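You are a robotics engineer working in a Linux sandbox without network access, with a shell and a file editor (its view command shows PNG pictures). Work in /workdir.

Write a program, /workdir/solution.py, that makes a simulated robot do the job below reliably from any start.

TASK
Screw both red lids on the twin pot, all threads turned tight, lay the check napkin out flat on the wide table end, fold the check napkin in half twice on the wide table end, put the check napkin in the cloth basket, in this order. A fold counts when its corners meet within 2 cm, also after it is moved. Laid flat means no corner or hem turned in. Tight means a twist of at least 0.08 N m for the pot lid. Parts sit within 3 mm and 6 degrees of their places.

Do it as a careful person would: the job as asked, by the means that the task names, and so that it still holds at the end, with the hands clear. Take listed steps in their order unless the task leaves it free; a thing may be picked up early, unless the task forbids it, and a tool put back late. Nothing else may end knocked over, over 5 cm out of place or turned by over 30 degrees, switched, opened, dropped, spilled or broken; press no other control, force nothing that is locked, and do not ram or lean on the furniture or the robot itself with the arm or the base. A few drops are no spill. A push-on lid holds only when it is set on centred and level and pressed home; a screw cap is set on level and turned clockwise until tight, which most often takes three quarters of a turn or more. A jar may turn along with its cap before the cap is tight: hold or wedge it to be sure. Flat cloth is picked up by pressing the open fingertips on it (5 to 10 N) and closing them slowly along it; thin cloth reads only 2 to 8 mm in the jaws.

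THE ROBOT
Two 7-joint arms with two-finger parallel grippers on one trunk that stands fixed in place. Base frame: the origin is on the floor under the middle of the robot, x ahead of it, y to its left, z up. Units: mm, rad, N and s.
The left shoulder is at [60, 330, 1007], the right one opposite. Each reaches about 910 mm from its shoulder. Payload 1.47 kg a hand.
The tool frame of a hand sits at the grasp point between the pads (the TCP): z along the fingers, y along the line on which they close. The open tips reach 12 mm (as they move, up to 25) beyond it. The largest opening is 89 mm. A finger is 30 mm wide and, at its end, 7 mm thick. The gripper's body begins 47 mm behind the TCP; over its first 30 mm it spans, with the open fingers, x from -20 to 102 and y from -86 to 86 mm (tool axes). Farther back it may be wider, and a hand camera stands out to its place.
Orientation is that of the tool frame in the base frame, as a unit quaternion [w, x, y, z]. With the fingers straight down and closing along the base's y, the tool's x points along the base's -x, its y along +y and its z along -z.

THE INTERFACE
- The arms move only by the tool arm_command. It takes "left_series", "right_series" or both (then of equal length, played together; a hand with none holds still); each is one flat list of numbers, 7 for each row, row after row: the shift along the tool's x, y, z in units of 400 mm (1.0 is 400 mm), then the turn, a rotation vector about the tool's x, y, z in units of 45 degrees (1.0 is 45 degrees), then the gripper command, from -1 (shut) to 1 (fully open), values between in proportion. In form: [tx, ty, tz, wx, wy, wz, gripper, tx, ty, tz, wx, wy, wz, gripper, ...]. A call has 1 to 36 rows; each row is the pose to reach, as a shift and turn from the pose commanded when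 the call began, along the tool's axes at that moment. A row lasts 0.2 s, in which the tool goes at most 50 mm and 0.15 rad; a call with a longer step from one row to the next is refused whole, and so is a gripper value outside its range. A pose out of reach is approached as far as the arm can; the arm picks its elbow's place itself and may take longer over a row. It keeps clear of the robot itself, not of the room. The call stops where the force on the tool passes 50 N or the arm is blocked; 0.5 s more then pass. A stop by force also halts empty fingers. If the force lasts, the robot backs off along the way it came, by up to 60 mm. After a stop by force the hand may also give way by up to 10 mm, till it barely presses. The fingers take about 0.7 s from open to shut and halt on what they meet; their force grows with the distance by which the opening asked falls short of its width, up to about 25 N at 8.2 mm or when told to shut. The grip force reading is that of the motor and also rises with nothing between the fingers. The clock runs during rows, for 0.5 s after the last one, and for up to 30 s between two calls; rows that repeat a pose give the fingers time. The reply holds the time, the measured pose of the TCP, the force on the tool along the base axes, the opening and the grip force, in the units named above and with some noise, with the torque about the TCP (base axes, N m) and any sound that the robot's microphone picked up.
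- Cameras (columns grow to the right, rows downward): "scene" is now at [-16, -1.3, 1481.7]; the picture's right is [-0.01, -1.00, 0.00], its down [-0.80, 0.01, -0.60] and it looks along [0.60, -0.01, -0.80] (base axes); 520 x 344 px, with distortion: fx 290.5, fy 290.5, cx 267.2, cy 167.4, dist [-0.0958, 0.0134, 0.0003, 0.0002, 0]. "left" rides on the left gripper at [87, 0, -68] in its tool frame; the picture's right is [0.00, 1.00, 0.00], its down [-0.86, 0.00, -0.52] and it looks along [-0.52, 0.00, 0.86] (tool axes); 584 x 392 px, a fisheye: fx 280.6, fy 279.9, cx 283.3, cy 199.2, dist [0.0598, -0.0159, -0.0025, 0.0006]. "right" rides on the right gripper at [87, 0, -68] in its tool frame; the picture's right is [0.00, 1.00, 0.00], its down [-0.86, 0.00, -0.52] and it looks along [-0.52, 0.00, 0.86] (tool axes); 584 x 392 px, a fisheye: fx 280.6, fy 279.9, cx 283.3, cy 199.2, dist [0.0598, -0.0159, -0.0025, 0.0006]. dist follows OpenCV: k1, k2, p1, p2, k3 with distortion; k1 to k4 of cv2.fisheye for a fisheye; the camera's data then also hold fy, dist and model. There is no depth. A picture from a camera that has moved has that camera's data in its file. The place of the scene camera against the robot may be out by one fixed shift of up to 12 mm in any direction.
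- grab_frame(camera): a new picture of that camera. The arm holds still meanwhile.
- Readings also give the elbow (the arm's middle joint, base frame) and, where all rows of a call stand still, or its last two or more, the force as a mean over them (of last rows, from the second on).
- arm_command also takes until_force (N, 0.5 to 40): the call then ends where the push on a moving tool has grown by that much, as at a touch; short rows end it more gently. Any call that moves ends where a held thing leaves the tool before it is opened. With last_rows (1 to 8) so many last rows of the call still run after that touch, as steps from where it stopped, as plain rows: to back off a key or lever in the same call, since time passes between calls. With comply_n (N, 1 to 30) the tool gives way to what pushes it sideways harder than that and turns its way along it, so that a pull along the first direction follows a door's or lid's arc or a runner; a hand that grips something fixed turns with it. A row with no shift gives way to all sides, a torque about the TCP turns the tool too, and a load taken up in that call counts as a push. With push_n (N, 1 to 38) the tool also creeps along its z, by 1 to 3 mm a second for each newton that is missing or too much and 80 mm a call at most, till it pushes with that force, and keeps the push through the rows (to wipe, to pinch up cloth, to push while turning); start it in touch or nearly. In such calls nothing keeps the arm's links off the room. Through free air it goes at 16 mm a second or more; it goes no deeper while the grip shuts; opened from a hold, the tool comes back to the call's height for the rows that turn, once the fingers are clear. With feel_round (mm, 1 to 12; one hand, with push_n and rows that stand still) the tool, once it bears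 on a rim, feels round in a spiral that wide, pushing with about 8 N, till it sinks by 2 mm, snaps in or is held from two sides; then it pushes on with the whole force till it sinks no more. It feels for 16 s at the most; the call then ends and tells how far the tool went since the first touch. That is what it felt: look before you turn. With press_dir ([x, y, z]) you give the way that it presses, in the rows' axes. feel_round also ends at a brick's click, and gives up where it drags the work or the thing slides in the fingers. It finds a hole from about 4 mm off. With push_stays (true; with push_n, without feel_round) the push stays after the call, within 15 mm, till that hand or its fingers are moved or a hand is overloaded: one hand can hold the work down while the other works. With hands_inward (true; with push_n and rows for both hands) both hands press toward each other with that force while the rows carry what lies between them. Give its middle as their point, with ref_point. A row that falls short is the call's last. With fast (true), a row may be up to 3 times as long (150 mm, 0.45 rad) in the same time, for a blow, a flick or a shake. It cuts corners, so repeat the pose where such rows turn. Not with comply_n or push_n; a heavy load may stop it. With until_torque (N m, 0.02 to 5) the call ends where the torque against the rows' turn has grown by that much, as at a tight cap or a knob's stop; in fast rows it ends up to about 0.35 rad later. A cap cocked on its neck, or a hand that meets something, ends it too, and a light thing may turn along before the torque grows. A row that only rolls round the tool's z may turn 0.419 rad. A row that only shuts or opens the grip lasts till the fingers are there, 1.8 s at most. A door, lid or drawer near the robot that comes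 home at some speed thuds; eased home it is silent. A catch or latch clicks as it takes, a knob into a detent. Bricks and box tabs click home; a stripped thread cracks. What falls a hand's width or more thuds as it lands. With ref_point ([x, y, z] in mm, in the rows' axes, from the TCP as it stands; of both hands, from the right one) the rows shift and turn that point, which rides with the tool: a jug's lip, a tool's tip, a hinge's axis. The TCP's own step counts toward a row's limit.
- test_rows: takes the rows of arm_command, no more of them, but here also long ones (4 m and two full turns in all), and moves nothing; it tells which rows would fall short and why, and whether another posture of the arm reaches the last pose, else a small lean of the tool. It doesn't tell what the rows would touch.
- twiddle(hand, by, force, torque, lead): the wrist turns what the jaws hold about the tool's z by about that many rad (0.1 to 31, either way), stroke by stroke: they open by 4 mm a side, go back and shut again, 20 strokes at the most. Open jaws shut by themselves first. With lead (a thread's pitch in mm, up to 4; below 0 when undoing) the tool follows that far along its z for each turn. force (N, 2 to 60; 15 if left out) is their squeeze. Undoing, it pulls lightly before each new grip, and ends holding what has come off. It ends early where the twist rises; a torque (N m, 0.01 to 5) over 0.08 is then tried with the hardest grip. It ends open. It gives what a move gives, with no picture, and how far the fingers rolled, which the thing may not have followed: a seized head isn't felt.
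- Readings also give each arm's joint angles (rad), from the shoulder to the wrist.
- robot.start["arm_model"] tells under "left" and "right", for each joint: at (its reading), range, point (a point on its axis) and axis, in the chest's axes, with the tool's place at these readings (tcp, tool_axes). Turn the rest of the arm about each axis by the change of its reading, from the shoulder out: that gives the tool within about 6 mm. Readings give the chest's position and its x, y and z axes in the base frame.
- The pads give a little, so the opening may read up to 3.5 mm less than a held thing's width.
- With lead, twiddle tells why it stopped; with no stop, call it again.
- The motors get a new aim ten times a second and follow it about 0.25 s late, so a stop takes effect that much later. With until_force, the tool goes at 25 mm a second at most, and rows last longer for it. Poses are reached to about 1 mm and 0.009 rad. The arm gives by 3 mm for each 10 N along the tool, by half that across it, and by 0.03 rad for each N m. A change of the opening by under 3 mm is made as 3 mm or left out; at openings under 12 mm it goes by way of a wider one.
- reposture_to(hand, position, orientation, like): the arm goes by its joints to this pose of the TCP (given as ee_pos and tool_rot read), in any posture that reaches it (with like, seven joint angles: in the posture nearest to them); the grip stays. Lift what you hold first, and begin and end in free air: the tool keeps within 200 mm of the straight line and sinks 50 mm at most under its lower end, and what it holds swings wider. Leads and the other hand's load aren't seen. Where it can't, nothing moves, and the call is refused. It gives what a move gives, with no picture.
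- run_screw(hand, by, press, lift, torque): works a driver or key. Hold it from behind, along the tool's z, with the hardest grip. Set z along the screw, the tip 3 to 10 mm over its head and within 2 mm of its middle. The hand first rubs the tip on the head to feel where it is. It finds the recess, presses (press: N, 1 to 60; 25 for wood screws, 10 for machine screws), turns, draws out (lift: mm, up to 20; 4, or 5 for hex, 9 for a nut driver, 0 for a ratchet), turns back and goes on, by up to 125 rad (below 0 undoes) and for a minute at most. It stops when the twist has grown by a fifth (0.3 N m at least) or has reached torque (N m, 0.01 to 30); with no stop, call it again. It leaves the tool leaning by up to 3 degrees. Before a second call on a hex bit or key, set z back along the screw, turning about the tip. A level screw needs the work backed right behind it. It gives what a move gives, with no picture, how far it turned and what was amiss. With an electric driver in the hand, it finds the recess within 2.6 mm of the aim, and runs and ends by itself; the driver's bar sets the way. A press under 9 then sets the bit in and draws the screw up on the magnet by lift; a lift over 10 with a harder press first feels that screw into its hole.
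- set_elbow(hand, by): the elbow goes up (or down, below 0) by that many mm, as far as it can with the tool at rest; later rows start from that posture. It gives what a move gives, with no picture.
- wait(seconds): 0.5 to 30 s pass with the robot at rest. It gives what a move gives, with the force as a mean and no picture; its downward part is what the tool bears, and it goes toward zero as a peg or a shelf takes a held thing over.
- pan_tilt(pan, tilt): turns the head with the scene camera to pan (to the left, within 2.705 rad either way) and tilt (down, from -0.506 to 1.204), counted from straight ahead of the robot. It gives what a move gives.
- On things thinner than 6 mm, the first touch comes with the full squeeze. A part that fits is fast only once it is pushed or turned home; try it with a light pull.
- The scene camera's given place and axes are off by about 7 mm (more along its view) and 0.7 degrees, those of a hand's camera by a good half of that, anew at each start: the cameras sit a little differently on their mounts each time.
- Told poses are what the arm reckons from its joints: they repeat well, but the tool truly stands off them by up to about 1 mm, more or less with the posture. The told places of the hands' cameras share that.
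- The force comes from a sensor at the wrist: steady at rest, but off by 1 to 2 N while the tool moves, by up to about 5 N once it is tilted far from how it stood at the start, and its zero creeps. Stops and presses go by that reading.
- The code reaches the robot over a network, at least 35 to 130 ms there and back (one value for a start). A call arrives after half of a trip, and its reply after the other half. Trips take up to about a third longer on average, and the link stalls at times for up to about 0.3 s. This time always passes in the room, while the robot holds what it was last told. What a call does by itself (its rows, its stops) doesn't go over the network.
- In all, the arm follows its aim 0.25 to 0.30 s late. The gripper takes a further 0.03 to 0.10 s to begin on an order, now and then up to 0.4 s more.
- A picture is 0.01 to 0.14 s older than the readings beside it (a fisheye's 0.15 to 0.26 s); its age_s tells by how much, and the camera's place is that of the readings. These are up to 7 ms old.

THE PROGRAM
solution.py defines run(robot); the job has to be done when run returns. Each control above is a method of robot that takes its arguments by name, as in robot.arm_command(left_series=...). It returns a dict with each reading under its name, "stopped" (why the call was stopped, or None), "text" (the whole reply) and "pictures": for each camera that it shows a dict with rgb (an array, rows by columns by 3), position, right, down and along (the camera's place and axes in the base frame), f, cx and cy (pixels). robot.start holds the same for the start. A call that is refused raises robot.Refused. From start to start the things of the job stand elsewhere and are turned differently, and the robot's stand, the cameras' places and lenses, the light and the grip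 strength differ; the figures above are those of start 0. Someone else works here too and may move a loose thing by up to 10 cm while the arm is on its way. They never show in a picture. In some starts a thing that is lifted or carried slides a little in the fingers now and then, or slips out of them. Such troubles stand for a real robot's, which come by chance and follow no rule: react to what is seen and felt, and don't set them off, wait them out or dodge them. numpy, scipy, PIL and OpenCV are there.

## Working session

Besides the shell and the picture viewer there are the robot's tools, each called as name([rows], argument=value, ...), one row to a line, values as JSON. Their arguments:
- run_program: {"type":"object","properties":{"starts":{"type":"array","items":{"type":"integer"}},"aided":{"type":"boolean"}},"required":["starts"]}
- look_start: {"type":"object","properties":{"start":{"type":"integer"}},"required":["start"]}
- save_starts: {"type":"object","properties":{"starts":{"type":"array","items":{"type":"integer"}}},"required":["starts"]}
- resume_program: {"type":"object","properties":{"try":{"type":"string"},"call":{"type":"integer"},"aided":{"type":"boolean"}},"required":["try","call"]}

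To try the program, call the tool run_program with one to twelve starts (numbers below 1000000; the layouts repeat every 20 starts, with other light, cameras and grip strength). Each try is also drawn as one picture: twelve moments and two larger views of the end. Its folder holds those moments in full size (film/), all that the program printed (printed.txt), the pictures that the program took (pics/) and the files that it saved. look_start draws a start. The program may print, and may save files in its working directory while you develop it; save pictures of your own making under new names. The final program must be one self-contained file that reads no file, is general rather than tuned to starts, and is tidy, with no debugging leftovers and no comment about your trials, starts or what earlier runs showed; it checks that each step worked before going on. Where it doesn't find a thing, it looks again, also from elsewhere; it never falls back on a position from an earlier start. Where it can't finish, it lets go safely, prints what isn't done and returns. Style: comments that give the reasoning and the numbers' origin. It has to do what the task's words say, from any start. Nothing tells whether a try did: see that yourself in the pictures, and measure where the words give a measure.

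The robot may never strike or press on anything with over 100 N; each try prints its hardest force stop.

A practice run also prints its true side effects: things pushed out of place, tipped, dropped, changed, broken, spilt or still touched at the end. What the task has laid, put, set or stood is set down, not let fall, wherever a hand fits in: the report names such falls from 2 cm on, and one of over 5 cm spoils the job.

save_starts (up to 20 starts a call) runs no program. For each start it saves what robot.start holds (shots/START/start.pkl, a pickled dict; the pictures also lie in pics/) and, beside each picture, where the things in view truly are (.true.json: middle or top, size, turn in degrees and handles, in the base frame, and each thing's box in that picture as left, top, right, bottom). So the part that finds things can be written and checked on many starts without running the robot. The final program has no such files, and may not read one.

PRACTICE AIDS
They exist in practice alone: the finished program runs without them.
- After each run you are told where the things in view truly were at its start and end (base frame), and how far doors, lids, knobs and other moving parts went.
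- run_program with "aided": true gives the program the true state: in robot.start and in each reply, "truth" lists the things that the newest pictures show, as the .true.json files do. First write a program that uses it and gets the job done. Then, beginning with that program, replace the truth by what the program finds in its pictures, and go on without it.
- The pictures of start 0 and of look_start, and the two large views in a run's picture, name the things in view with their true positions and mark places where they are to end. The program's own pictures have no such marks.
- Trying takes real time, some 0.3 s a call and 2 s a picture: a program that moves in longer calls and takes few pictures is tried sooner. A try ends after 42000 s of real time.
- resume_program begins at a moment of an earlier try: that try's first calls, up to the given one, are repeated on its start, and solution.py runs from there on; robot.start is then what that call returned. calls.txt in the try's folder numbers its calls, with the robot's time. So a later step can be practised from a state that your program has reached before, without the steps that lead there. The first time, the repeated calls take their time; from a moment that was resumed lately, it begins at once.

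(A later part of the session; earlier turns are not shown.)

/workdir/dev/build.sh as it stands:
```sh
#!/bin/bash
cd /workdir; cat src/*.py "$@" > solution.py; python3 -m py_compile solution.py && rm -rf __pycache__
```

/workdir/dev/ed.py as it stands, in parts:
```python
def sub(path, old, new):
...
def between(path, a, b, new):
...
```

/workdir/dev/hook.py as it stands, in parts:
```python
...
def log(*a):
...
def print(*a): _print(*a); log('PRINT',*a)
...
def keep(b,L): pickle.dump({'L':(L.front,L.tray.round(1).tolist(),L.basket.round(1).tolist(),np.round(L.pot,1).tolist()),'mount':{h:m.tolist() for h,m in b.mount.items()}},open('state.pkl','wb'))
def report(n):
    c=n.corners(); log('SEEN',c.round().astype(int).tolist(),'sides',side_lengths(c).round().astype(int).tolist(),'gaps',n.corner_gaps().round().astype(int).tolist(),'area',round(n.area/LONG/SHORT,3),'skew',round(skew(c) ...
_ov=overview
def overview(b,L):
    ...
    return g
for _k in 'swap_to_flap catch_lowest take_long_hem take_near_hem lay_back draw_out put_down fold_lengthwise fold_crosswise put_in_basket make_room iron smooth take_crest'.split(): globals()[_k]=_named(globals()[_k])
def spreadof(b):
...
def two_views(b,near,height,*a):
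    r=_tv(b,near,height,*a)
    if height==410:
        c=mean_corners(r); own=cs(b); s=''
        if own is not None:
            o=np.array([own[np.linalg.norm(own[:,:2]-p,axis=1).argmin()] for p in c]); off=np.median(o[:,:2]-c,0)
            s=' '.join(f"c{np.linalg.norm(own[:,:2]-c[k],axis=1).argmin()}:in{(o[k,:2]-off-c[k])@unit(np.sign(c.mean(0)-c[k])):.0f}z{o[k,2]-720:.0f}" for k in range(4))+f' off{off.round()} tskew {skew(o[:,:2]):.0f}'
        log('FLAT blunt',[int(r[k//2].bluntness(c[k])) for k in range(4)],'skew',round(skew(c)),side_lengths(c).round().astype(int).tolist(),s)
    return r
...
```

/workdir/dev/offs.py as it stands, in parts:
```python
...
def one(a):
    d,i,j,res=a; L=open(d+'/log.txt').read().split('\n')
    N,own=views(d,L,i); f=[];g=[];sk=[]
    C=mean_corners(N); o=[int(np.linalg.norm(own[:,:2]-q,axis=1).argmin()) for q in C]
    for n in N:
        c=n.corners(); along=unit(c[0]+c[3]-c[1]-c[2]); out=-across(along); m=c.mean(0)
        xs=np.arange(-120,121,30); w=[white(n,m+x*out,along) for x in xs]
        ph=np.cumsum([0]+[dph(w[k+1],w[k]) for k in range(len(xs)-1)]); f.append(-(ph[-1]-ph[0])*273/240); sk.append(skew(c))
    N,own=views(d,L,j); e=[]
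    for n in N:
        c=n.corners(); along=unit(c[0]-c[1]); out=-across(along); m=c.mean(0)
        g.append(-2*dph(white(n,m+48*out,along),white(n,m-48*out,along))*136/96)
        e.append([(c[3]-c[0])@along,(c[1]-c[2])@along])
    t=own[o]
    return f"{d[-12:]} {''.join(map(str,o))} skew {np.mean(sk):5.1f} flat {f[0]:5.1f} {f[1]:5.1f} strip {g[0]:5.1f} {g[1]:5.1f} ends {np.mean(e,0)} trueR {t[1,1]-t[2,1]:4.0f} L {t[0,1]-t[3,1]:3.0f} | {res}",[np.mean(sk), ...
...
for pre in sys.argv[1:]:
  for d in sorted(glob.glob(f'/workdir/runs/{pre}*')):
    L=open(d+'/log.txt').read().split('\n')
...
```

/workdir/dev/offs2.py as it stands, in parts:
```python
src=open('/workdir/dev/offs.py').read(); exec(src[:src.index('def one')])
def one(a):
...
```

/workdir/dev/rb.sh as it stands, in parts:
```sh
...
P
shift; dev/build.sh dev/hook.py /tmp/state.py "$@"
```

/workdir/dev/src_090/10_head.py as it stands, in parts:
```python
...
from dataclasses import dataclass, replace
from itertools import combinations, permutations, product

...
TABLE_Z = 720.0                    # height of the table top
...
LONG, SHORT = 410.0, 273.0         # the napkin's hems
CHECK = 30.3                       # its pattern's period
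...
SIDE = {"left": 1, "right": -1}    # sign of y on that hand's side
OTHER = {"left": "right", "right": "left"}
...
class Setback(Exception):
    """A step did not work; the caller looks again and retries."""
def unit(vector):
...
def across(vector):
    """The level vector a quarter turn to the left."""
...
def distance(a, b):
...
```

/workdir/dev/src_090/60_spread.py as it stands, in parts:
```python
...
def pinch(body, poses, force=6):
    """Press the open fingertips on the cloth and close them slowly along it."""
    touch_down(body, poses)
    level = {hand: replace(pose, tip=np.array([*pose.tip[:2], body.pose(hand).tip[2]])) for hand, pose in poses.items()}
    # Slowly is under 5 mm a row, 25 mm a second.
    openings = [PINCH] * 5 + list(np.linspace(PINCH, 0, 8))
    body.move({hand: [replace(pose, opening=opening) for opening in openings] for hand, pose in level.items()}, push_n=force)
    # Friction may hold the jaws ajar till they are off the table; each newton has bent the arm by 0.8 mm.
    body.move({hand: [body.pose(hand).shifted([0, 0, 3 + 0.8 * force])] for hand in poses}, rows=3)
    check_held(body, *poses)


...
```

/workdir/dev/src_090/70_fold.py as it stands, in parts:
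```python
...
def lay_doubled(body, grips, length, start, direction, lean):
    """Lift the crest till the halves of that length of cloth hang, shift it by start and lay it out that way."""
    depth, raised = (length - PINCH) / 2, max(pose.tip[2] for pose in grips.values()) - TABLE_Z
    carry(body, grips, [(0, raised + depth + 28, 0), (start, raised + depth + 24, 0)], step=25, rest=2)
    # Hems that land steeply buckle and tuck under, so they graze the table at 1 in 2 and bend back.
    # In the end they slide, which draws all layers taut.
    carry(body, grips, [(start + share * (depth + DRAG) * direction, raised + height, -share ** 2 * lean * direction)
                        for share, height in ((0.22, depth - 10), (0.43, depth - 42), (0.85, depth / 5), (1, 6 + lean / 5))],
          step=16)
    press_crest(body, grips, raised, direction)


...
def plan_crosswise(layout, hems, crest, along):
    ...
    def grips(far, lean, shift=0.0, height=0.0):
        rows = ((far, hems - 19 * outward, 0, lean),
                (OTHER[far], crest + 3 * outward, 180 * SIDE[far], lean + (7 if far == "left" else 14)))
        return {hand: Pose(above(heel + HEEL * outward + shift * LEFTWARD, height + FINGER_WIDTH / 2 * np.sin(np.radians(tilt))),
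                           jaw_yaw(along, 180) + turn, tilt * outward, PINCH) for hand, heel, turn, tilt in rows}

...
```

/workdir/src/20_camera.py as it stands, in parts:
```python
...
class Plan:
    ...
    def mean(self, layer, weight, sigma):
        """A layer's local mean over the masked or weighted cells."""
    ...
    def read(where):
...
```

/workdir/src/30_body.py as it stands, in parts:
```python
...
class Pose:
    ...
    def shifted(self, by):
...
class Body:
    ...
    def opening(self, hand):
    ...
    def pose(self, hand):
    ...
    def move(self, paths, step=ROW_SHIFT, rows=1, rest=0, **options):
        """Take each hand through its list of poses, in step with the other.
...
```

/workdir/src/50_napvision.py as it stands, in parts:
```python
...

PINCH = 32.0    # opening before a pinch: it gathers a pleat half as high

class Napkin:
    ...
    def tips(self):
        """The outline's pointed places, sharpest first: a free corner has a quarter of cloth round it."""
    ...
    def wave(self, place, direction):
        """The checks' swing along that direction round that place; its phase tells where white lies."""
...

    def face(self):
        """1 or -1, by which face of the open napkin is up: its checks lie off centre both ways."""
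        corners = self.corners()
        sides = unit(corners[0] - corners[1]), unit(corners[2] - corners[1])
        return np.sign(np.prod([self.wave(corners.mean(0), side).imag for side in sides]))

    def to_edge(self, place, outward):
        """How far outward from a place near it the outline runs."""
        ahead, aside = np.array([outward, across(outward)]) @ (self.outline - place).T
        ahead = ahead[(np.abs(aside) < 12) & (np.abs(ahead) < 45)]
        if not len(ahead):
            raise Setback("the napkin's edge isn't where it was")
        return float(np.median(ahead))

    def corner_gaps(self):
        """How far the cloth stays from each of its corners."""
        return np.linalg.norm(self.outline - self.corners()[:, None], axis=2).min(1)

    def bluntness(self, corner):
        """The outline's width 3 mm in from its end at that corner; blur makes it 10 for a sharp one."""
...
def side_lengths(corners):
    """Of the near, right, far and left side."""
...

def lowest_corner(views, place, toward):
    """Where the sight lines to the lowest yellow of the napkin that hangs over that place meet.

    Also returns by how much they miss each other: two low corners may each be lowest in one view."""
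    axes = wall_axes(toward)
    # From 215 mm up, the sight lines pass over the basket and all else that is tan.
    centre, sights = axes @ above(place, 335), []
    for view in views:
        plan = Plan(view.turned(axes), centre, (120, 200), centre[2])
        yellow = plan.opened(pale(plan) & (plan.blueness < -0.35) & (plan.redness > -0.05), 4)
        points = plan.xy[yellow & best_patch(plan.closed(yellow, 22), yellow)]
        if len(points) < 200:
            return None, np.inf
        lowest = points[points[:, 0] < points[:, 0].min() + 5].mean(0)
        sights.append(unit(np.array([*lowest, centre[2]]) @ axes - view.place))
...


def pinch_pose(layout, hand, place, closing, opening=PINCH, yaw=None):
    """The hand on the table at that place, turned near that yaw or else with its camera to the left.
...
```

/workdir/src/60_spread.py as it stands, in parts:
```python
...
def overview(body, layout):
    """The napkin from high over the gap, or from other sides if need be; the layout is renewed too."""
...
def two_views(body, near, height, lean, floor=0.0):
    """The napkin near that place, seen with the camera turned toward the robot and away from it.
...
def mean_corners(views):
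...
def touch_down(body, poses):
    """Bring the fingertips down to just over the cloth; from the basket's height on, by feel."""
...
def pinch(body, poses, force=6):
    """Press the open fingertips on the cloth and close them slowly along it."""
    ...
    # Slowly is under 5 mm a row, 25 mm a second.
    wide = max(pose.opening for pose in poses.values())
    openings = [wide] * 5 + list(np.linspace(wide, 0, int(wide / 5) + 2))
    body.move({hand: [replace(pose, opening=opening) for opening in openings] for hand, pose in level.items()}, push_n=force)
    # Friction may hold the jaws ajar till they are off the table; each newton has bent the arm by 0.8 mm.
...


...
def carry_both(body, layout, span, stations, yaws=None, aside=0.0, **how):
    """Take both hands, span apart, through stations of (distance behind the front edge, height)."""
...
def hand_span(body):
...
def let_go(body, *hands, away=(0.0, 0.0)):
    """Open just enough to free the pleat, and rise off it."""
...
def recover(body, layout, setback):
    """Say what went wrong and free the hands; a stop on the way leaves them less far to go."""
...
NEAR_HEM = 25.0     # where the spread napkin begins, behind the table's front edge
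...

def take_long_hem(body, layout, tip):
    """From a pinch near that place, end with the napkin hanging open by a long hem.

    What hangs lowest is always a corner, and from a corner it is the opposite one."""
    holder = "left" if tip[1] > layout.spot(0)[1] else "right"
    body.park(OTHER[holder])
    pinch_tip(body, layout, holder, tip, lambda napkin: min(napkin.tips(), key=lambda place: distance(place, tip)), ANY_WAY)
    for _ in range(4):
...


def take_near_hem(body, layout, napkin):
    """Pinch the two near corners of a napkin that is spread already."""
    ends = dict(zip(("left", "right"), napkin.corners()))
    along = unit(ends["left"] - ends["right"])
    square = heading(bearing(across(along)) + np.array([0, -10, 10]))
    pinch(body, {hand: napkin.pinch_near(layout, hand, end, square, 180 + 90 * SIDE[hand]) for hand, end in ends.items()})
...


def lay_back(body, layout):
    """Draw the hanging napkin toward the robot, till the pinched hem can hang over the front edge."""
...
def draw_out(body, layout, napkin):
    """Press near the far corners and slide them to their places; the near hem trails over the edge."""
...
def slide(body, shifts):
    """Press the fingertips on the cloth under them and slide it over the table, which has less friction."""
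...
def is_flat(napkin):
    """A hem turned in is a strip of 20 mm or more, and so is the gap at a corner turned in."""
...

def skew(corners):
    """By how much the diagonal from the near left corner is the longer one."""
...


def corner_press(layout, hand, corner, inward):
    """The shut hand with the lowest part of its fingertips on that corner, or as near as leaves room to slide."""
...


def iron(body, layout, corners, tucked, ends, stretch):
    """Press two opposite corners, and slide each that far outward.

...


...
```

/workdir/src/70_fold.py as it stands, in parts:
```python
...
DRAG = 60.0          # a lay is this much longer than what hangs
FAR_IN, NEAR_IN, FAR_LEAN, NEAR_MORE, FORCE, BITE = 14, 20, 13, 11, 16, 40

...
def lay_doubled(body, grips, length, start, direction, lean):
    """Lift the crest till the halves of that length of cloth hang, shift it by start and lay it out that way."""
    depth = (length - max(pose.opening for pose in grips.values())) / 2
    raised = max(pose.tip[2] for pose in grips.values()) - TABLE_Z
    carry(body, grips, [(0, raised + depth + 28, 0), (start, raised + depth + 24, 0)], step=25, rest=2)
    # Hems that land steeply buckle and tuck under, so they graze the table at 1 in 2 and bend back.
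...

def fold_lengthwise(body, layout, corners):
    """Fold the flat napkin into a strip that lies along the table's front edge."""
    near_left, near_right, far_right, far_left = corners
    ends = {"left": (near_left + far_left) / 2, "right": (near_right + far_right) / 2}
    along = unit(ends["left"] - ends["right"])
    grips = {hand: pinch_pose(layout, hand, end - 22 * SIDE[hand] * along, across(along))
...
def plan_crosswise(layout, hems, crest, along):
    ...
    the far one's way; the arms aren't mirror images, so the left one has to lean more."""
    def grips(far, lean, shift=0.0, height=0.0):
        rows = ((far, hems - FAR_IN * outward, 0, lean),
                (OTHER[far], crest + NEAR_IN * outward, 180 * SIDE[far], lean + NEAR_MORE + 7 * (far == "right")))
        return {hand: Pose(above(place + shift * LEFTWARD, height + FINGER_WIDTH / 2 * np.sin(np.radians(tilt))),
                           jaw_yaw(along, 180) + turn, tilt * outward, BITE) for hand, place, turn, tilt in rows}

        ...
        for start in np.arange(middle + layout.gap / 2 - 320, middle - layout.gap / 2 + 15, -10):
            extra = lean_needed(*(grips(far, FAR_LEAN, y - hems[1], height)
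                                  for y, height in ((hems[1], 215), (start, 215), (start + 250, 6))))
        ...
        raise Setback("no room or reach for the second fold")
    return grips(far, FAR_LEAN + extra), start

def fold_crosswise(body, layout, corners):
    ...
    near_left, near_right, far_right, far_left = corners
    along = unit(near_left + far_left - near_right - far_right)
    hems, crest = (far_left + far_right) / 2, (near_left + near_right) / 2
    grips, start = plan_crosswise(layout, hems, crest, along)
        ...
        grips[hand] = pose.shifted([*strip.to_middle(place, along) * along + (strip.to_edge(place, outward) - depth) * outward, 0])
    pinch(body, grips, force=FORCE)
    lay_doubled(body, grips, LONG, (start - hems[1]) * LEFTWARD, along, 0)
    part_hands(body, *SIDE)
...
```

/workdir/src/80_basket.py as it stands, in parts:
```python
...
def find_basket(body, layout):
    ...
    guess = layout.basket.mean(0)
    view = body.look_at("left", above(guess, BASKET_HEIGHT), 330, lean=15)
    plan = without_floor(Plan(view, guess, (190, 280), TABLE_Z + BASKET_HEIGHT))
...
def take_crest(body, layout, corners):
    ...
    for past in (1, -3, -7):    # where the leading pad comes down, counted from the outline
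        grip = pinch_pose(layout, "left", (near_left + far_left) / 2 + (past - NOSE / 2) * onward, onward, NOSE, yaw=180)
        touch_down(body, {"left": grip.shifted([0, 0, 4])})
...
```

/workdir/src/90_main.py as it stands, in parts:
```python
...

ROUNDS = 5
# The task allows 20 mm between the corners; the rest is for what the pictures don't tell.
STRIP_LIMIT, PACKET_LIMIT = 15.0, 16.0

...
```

```bash
cd /workdir; python3 - <<'E'
exec(open('/workdir/dev/ed.py').read())
sub('src/50_napvision.py','''    def face(self):
        """1 or -1, by which face of the open napkin is up: its checks lie off centre both ways."""
        corners = self.corners()
        sides = unit(corners[0] - corners[1]), unit(corners[2] - corners[1])
        return np.sign(np.prod([self.wave(corners.mean(0), side).imag for side in sides]))

''','')
sub('src/50_napvision.py','''    def corner_gaps(self):''','''    def face(self):
        """1 or -1, by which face of the open napkin is up: its checks lie off centre both ways."""
        corners = self.corners()
        along = lengthwise(corners)
        return np.sign(np.prod([self.wave(corners.mean(0), way).imag for way in (along, across(along))]))

    def shear(self):
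        """How far to the left of the far hem's middle the near hem's lies, by the open napkin's checks."""
        corners = self.corners()
        along = lengthwise(corners)
        waves = np.array([self.wave(corners.mean(0) + by * across(along), along) for by in (-115, 0, 115)])
        # Cut off by the hems, the outer windows are centred only 218 apart.
        return np.angle(waves[1:] / waves[:-1]).sum() / (2 * np.pi) * CHECK * SHORT / 218

    def corner_gaps(self):''')
sub('src/50_napvision.py','''def lowest_corner(''','''def lengthwise(corners):
    """The direction from the right side's middle to the left one's."""
    near_left, near_right, far_right, far_left = corners
    return unit(near_left + far_left - near_right - far_right)


def lowest_corner(''')
sub('src/50_napvision.py','PINCH = 32.0    # opening before a pinch: it gathers a pleat half as high','PINCH = 32.0    # opening before a pinch: it gathers a pleat half as high')
sub('src/60_spread.py','''    wide = max(pose.opening for pose in poses.values())
    openings = [wide] * 5 + list(np.linspace(wide, 0, int(wide / 5) + 2))
''','''    openings = [PINCH] * 5 + list(np.linspace(PINCH, 0, 8))
''')
sub('src/70_fold.py','''    depth = (length - max(pose.opening for pose in grips.values())) / 2
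    raised = max(pose.tip[2] for pose in grips.values()) - TABLE_Z
''','''    depth, raised = (length - PINCH) / 2, max(pose.tip[2] for pose in grips.values()) - TABLE_Z
''')
sub('src/70_fold.py','tilt * outward, BITE) for','tilt * outward, PINCH) for')
sub('src/70_fold.py','''FAR_IN, NEAR_IN, FAR_LEAN, NEAR_MORE, FORCE, BITE = 14, 20, 13, 11, 16, 40''','''# The second fold's pinches lie this far in from the hems and from the first crest, which leaves
# 106 mm between the hands. Their bodies clear each other if the near one leans 10 degrees more.
FAR_IN, NEAR_IN = 12.0, 20.0
FAR_LEAN, NEAR_LEAN = 14.0, 24.0
TWO_PLY = 2.25       # the jaws read up to this on a pleat of one layer, and up to 4.6 on one of two''')
sub('src/70_fold.py','''    def grips(far, lean, shift=0.0, height=0.0):
        rows = ((far, hems - FAR_IN * outward, 0, lean),
                (OTHER[far], crest + NEAR_IN * outward, 180 * SIDE[far], lean + NEAR_MORE + 7 * (far == "right")))''','''    def grips(far, extra, shift=0.0, height=0.0):
        rows = ((far, hems - FAR_IN * outward, 0, FAR_LEAN + extra),
                (OTHER[far], crest + NEAR_IN * outward, 180 * SIDE[far], NEAR_LEAN + extra + 7 * (far == "right")))''')
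sub('src/70_fold.py','grips(far, FAR_LEAN, y - hems[1], height)','grips(far, 0, y - hems[1], height)')
sub('src/70_fold.py','return grips(far, FAR_LEAN + extra), start','return grips(far, extra), start')
sub('src/70_fold.py','''    along = unit(near_left + far_left - near_right - far_right)
    hems, crest = (far_left + far_right) / 2, (near_left + near_right) / 2''','''    along, hems, crest = lengthwise(corners), (far_left + far_right) / 2, (near_left + near_right) / 2''')
sub('src/70_fold.py','''    pinch(body, grips, force=FORCE)
''','''    pinch(body, grips, force=16)
    if body.opening(next(iter(grips))) <= TWO_PLY:
        raise Setback("the far hand holds the upper layer only")
''')
sub('src/70_fold.py','''    along = unit(ends["left"] - ends["right"])
    grips = {hand: pinch_pose(layout, hand, end - 22''','''    along = lengthwise(corners)
    grips = {hand: pinch_pose(layout, hand, end - 22''')
sub('src/80_basket.py','''    near_left, near_right, far_right, far_left = corners
    onward = unit(near_left + far_left - near_right - far_right)
''','''    onward, crest = lengthwise(corners), corners[[0, 3]].mean(0)
''')
sub('src/80_basket.py','(near_left + far_left) / 2 + (past','crest + (past')
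sub('src/80_basket.py','330, lean=15)','330, lean=15, alone=True)')
between('src/60_spread.py','def skew(','def corner_press(','')
between('src/60_spread.py','def iron(',None,'''def iron(body, layout, corners, tucked, ends, by):
    """Press two opposite corners, and slide them apart so that the hems shift by that much.

    A tip that is tucked down props up a little tent, which is pressed inward so that the tip stays
    where it is, and slid back out. Any other tip is left alone: it would spring back or fold over."""
    # The first 4 mm at each end only take up slack; so does the way back from a tent, 8 mm.
    stretch = by / 1.9 + 4.2 * max(0, 1 - tucked[list(ends.values())].sum())
    paths, shifts = {}, {}
    for hand, index in ends.items():
        inward = np.sign(corners.mean(0) - corners[index])
        press = corner_press(layout, hand, corners[index] + (0 if tucked[index] else 16) * inward, inward)
        paths[hand] = [press.shifted([*depth * inward, height]) for depth, height in ((-3, 6), (6, 3))]
        shifts[hand] = stretch * unit(corners[index] - corners.mean(0)) - 6 * tucked[index] * inward
    touch_down(body, {hand: path[0] for hand, path in paths.items()})
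    body.move({hand: path[1:] for hand, path in paths.items()}, rows=4)
    slide(body, shifts)


def smooth(body, layout, middle):
    """Make the open napkin square and its corners flat; returns them, and whether a tip stays curled.

    The weave keeps some shear from hanging by a diagonal. By as much the first fold's layers would lie
    apart, and from 4 mm on a pinch loses the lower one. A curled tip would turn in as its hem lands."""
    diagonals = [{"left": 0, "right": 2}, {"left": 3, "right": 1}]
    for attempt, limit in enumerate((2, 2, 2.5, 2.5, 3, np.inf)):
        views = two_views(body, middle, 410, 0)
        corners, shear = mean_corners(views), np.mean([napkin.shear() for napkin in views])
        # Seen from across the napkin, a tip that is tucked in leaves its corner 24 to 28 wide, and
        # one that only points down 16 to 20. From above, a near one that stands up leaves it over 18.
        widths = np.array([views[index // 2].bluntness(corner) for index, corner in enumerate(corners)])
        tucked = widths > (21 if attempt else 18)
        curled = tucked.any() or max(views[1].bluntness(corner) for corner in corners[:2]) > 18.5
        tucked &= attempt < 3
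        if abs(shear) < limit and not tucked.any():
            return corners, curled
        longer, shorter = diagonals if shear > 0 else diagonals[::-1]
        if tucked[list(longer.values())].any():
            iron(body, layout, corners, tucked, longer, 0)
        if tucked[list(shorter.values())].any() or abs(shear) > limit:
            iron(body, layout, corners, tucked, shorter, abs(shear))


def turn_over(body, layout):
    """Lay the hanging napkin away from the robot, which brings its other face up."""
    span = hand_span(body) - 6
    carry_both(body, layout, span, [(20, SHORT + 5)], step=35, rest=2)
    carry_both(body, layout, span, [(80, 228), (140, 195), (285, 60), (320, 20)], step=22)
    let_go(body, *SIDE)


def spread(body, layout):
    """Work from any heap to a napkin that lies flat and square, and return its corners.

    The tips keep their creases. One that curls down can be ironed out, but not one that stands up:
    for that the napkin is turned over, twice at most."""
    step, draws, turns = None, 0, 0
    for _ in range(24):
        try:
            napkin = overview(body, layout)
            corners = napkin.corners()
            if draws and corners[2:, 0].min() < layout.front + NEAR_HEM + SHORT - 14:
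                draws -= 1
                draw_out(body, layout, napkin)
                continue
            draws, lies_open = 0, napkin.area > 0.85 * LONG * SHORT
            if lies_open and napkin.face() == layout.bad_face and turns < 2:
                step, turns = turn_over, turns + 1
                take_near_hem(body, layout, napkin)
                turn_over(body, layout)
            elif step not in (smooth, turn_over) and is_flat(napkin) and corners[:, 0].min() > layout.front + 10:
                step = smooth
                corners, curled = smooth(body, layout, napkin.middle)
                layout.bad_face = napkin.face() if curled else -napkin.face()
                if not curled or turns == 2:
                    return corners
            else:
                step = take_near_hem if lies_open and step is not take_near_hem else take_long_hem
                step(body, layout, napkin)
                lay_back(body, layout)
                draws = 2
        except Setback as setback:
            recover(body, layout, setback)
            draws = 0
    raise Setback("the napkin doesn't come to lie flat")
''')
sub('src/60_spread.py','''def take_long_hem(body, layout, tip):
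    """From a pinch near that place, end with the napkin hanging open by a long hem.

    What hangs lowest is always a corner, and from a corner it is the opposite one."""
''','''def take_long_hem(body, layout, napkin):
    """From a pinch at a tip of the heap, end with the napkin hanging open by a long hem.

    What hangs lowest is always a corner, and from a corner it is the opposite one."""
    # Of a napkin that lies folded, the far right corner is a loose one.
    tip = napkin.corners()[2] if napkin.corner_gaps().max() < 15 else napkin.tips()[0]
''')
sub('src/60_spread.py','lambda napkin: min(napkin.tips(), key=lambda place: distance(place, tip))','lambda seen: min(seen.tips(), key=lambda place: distance(place, tip))')
sub('dev/hook.py','''def report(n):''','''def skew(c): return distance(c[0],c[2])-distance(c[1],c[3])
def report(n):''')
sub('dev/hook.py',"'skew',round(skew(c)))\n_ov","'face',int(n.face()))\n_ov")
sub('dev/hook.py',"""for k in range(4)],'skew',round(skew(c)),side_lengths(c).round().astype(int).tolist(),s)""","""for k in range(4)],'over',[int(r[1].bluntness(c[k])) for k in range(2)],'shear',round(np.mean([n.shear() for n in r]),1),s)""")
sub('dev/hook.py',"take_near_hem lay_back","take_near_hem turn_over lay_back")
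E
cat > /tmp/t.py <<'E'
src=open('/workdir/dev/offs.py').read(); exec(src[:src.index('def one')])
for d in ['094_start126','094_start122','094_start120']:
    d='/workdir/runs/'+d; L=open(d+'/log.txt').read().split('\n')
    for i,l in enumerate(L):
        if l.startswith('FLAT'):
            N,own=views(d,L,i); print(d[-3:],[round(n.shear(),1) for n in N],[n.face() for n in N],l[5:45])
E
python3 /tmp/t.py
```

```text
126 [np.float64(12.8), np.float64(12.2)] [np.float64(1.0), np.float64(1.0)] blunt [9, 12, 11, 26] skew 12 [400, 273,
126 [np.float64(4.4), np.float64(3.9)] [np.float64(1.0), np.float64(1.0)] blunt [9, 11, 11, 15] skew 1 [411, 273, 
126 [np.float64(14.0), np.float64(14.1)] [np.float64(1.0), np.float64(1.0)] blunt [11, 12, 12, 21] skew 15 [400, 276
126 [np.float64(4.3), np.float64(4.4)] [np.float64(1.0), np.float64(1.0)] blunt [11, 11, 12, 15] skew 8 [414, 275,
126 [np.float64(4.7), np.float64(4.5)] [np.float64(1.0), np.float64(1.0)] blunt [11, 12, 12, 14] skew 6 [413, 274,
122 [np.float64(10.9), np.float64(11.8)] [np.float64(1.0), np.float64(1.0)] blunt [12, 12, 14, 26] skew 14 [405, 271
122 [np.float64(2.8), np.float64(3.6)] [np.float64(1.0), np.float64(1.0)] blunt [11, 14, 14, 12] skew 2 [413, 273,
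122 [np.float64(-9.2), np.float64(-5.0)] [np.float64(-1.0), np.float64(-1.0)] blunt [16, 11, 12, 9] skew -14 [404, 270
122 [np.float64(-7.0), np.float64(-4.1)] [np.float64(-1.0), np.float64(-1.0)] blunt [16, 11, 11, 12] skew -10 [411, 26
122 [np.float64(-6.5), np.float64(-3.9)] [np.float64(-1.0), np.float64(-1.0)] blunt [16, 14, 12, 11] skew -8 [410, 269
120 [np.float64(8.2), np.float64(8.8)] [np.float64(-1.0), np.float64(-1.0)] blunt [16, 9, 11, 14] skew 9 [405, 270, 
120 [np.float64(8.0), np.float64(8.2)] [np.float64(-1.0), np.float64(-1.0)] blunt [15, 11, 12, 9] skew 7 [408, 270, 
120 [np.float64(7.4), np.float64(7.6)] [np.float64(-1.0), np.float64(-1.0)] blunt [15, 11, 12, 11] skew 7 [410, 269,
120 [np.float64(8.3), np.float64(7.5)] [np.float64(-1.0), np.float64(-1.0)] blunt [14, 16, 18, 9] skew 8 [406, 269, 
120 [np.float64(7.3), np.float64(6.7)] [np.float64(-1.0), np.float64(-1.0)] blunt [14, 12, 15, 11] skew 8 [411, 268,
120 [np.float64(5.4), np.float64(4.4)] [np.float64(-1.0), np.float64(-1.0)] blunt [14, 9, 21, 12] skew 5 [412, 268, 
120 [np.float64(5.3), np.float64(5.2)] [np.float64(-1.0), np.float64(-1.0)] blunt [16, 12, 19, 14] skew 6 [414, 270,
```

```bash
cd /workdir; sed -i 's/^ROUNDS = 5/ROUNDS = 6/; s/^STRIP_LIMIT, PACKET_LIMIT = 15.0, 16.0/STRIP_LIMIT, PACKET_LIMIT = 15.0, 13.0/' src/90_main.py
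cat > dev/full.py <<'E'
class TimeUp(BaseException): pass
CAP=1000
_ov2=overview
def overview(b,L):
    if b.readings['clock']>CAP: raise TimeUp
    return _ov2(b,L)
_fl=find_layout
def find_layout(b):
    L=_fl(b)
    if FORCE_TURN(L): L.bad_face=1; log('FORCED TURN')
    return L
FORCE_TURN=lambda L: False
_run=run
def run(robot):
    f=robot.pan_tilt
    def g(**k): _N[0]+=1; return f(**k)
    robot.pan_tilt=g
    try: _run(robot)
    except TimeUp: print('TIME UP')
    print('real',round(_time.time()-_T0))
E
echo "FORCE_TURN=lambda L: L.front>510 or L.front<360" > /tmp/ft.py; dev/build.sh dev/hook.py dev/full.py /tmp/ft.py; python3 - <<'E'
import ast,builtins,sys
src=open('/workdir/solution.py').read(); t=ast.parse(src)
defined=set(dir(builtins))
for n in ast.walk(t):
    if isinstance(n,(ast.FunctionDef,ast.ClassDef)): defined.add(n.name)
    elif isinstance(n,ast.Name) and isinstance(n.ctx,ast.Store): defined.add(n.id)
    elif isinstance(n,ast.arg): defined.add(n.arg)
    elif isinstance(n,ast.alias): defined.add((n.asname or n.name).split('.')[0])
    elif isinstance(n,ast.ExceptHandler) and n.name: defined.add(n.name)
print({n.id for n in ast.walk(t) if isinstance(n,ast.Name) and n.id not in defined})
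E
cat > dev/undef.py <<'E'
import symtable,builtins
src=open('/workdir/solution.py').read(); top=symtable.symtable(src,'s','exec')
G={s.get_name() for s in top.get_symbols() if s.is_assigned() or s.is_imported() or s.is_namespace()}|set(dir(builtins)); used=set()
def walk(t):
    for s in t.get_symbols():
        if s.is_referenced() and (s.is_global() or t is top):
            used.add(s.get_name())
            if s.get_name() not in G: print('UNDEFINED',t.get_name(),s.get_name())
        if t.get_type()=='function' and s.is_local() and not s.is_referenced() and s.get_name() not in('_','self') and not any(s.get_name() in c.get_frees() for c in t.get_children() if c.get_type()=='function'): print('unused local',t.get_name(),s.get_name())
    for c in t.get_children(): walk(c)
walk(top); print('unused globals',sorted(G-set(dir(builtins))-used))
E
python3 dev/undef.py
```

```text
{'STATES'}
unused local genexpr .0
unused local finger_outline edges
unused local move first
unused local genexpr .0
unused local send back
unused local genexpr .0
unused local grip opening
unused local look end
unused local look side
unused local shadow splay
unused local shadow heights
unused local genexpr .0
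unused local genexpr .0
unused local genexpr .0
unused local genexpr .0
unused local genexpr .0
unused local genexpr .0
unused local genexpr .0
unused local genexpr .0
unused local shear along
unused local two_views body
unused local two_views height
unused local two_views floor
unused local genexpr .0
unused local touch_down at
unused local pinch openings
unused local carry_both layout
unused local carry_both span
unused local carry_both stations
unused local carry_both yaws
unused local carry_both aside
unused local carry_both side
unused local let_go away
unused local put_down middle
unused local put_down narrow
unused local put_down close
unused local hang turn
unused local genexpr .0
unused local take_near_hem square
unused local draw_out layout
unused local draw_out along
unused local draw_out half
unused local iron press
unused local genexpr .0
unused local genexpr .0
unused local carry shift
unused local carry height
unused local carry lean
unused local press_crest floor
unused local press_crest onward
unused local press_crest ahead
unused local press_crest height
unused local genexpr .0
unused local grips shift
unused local grips height
unused local genexpr .0
unused local packet_error near
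unused local packet_error left
unused local genexpr .0
unused local put_in_basket wall
unused local genexpr .0
unused local truth name
unused local genexpr .0
unused local start p
UNDEFINED start STATES
unused local genexpr .0
unused local lambda L
unused globals ['_L', '_pic', 'permutations', 'start']
```

```bash
cd /workdir; sed -i "/unused local/d" dev/undef.py; sed -i 's/combinations, permutations, product/combinations, product/' src/10_head.py; dev/build.sh dev/hook.py dev/full.py /tmp/ft.py; python3 dev/undef.py
```

```text
UNDEFINED start STATES
unused globals ['_L', '_pic', 'start']
```

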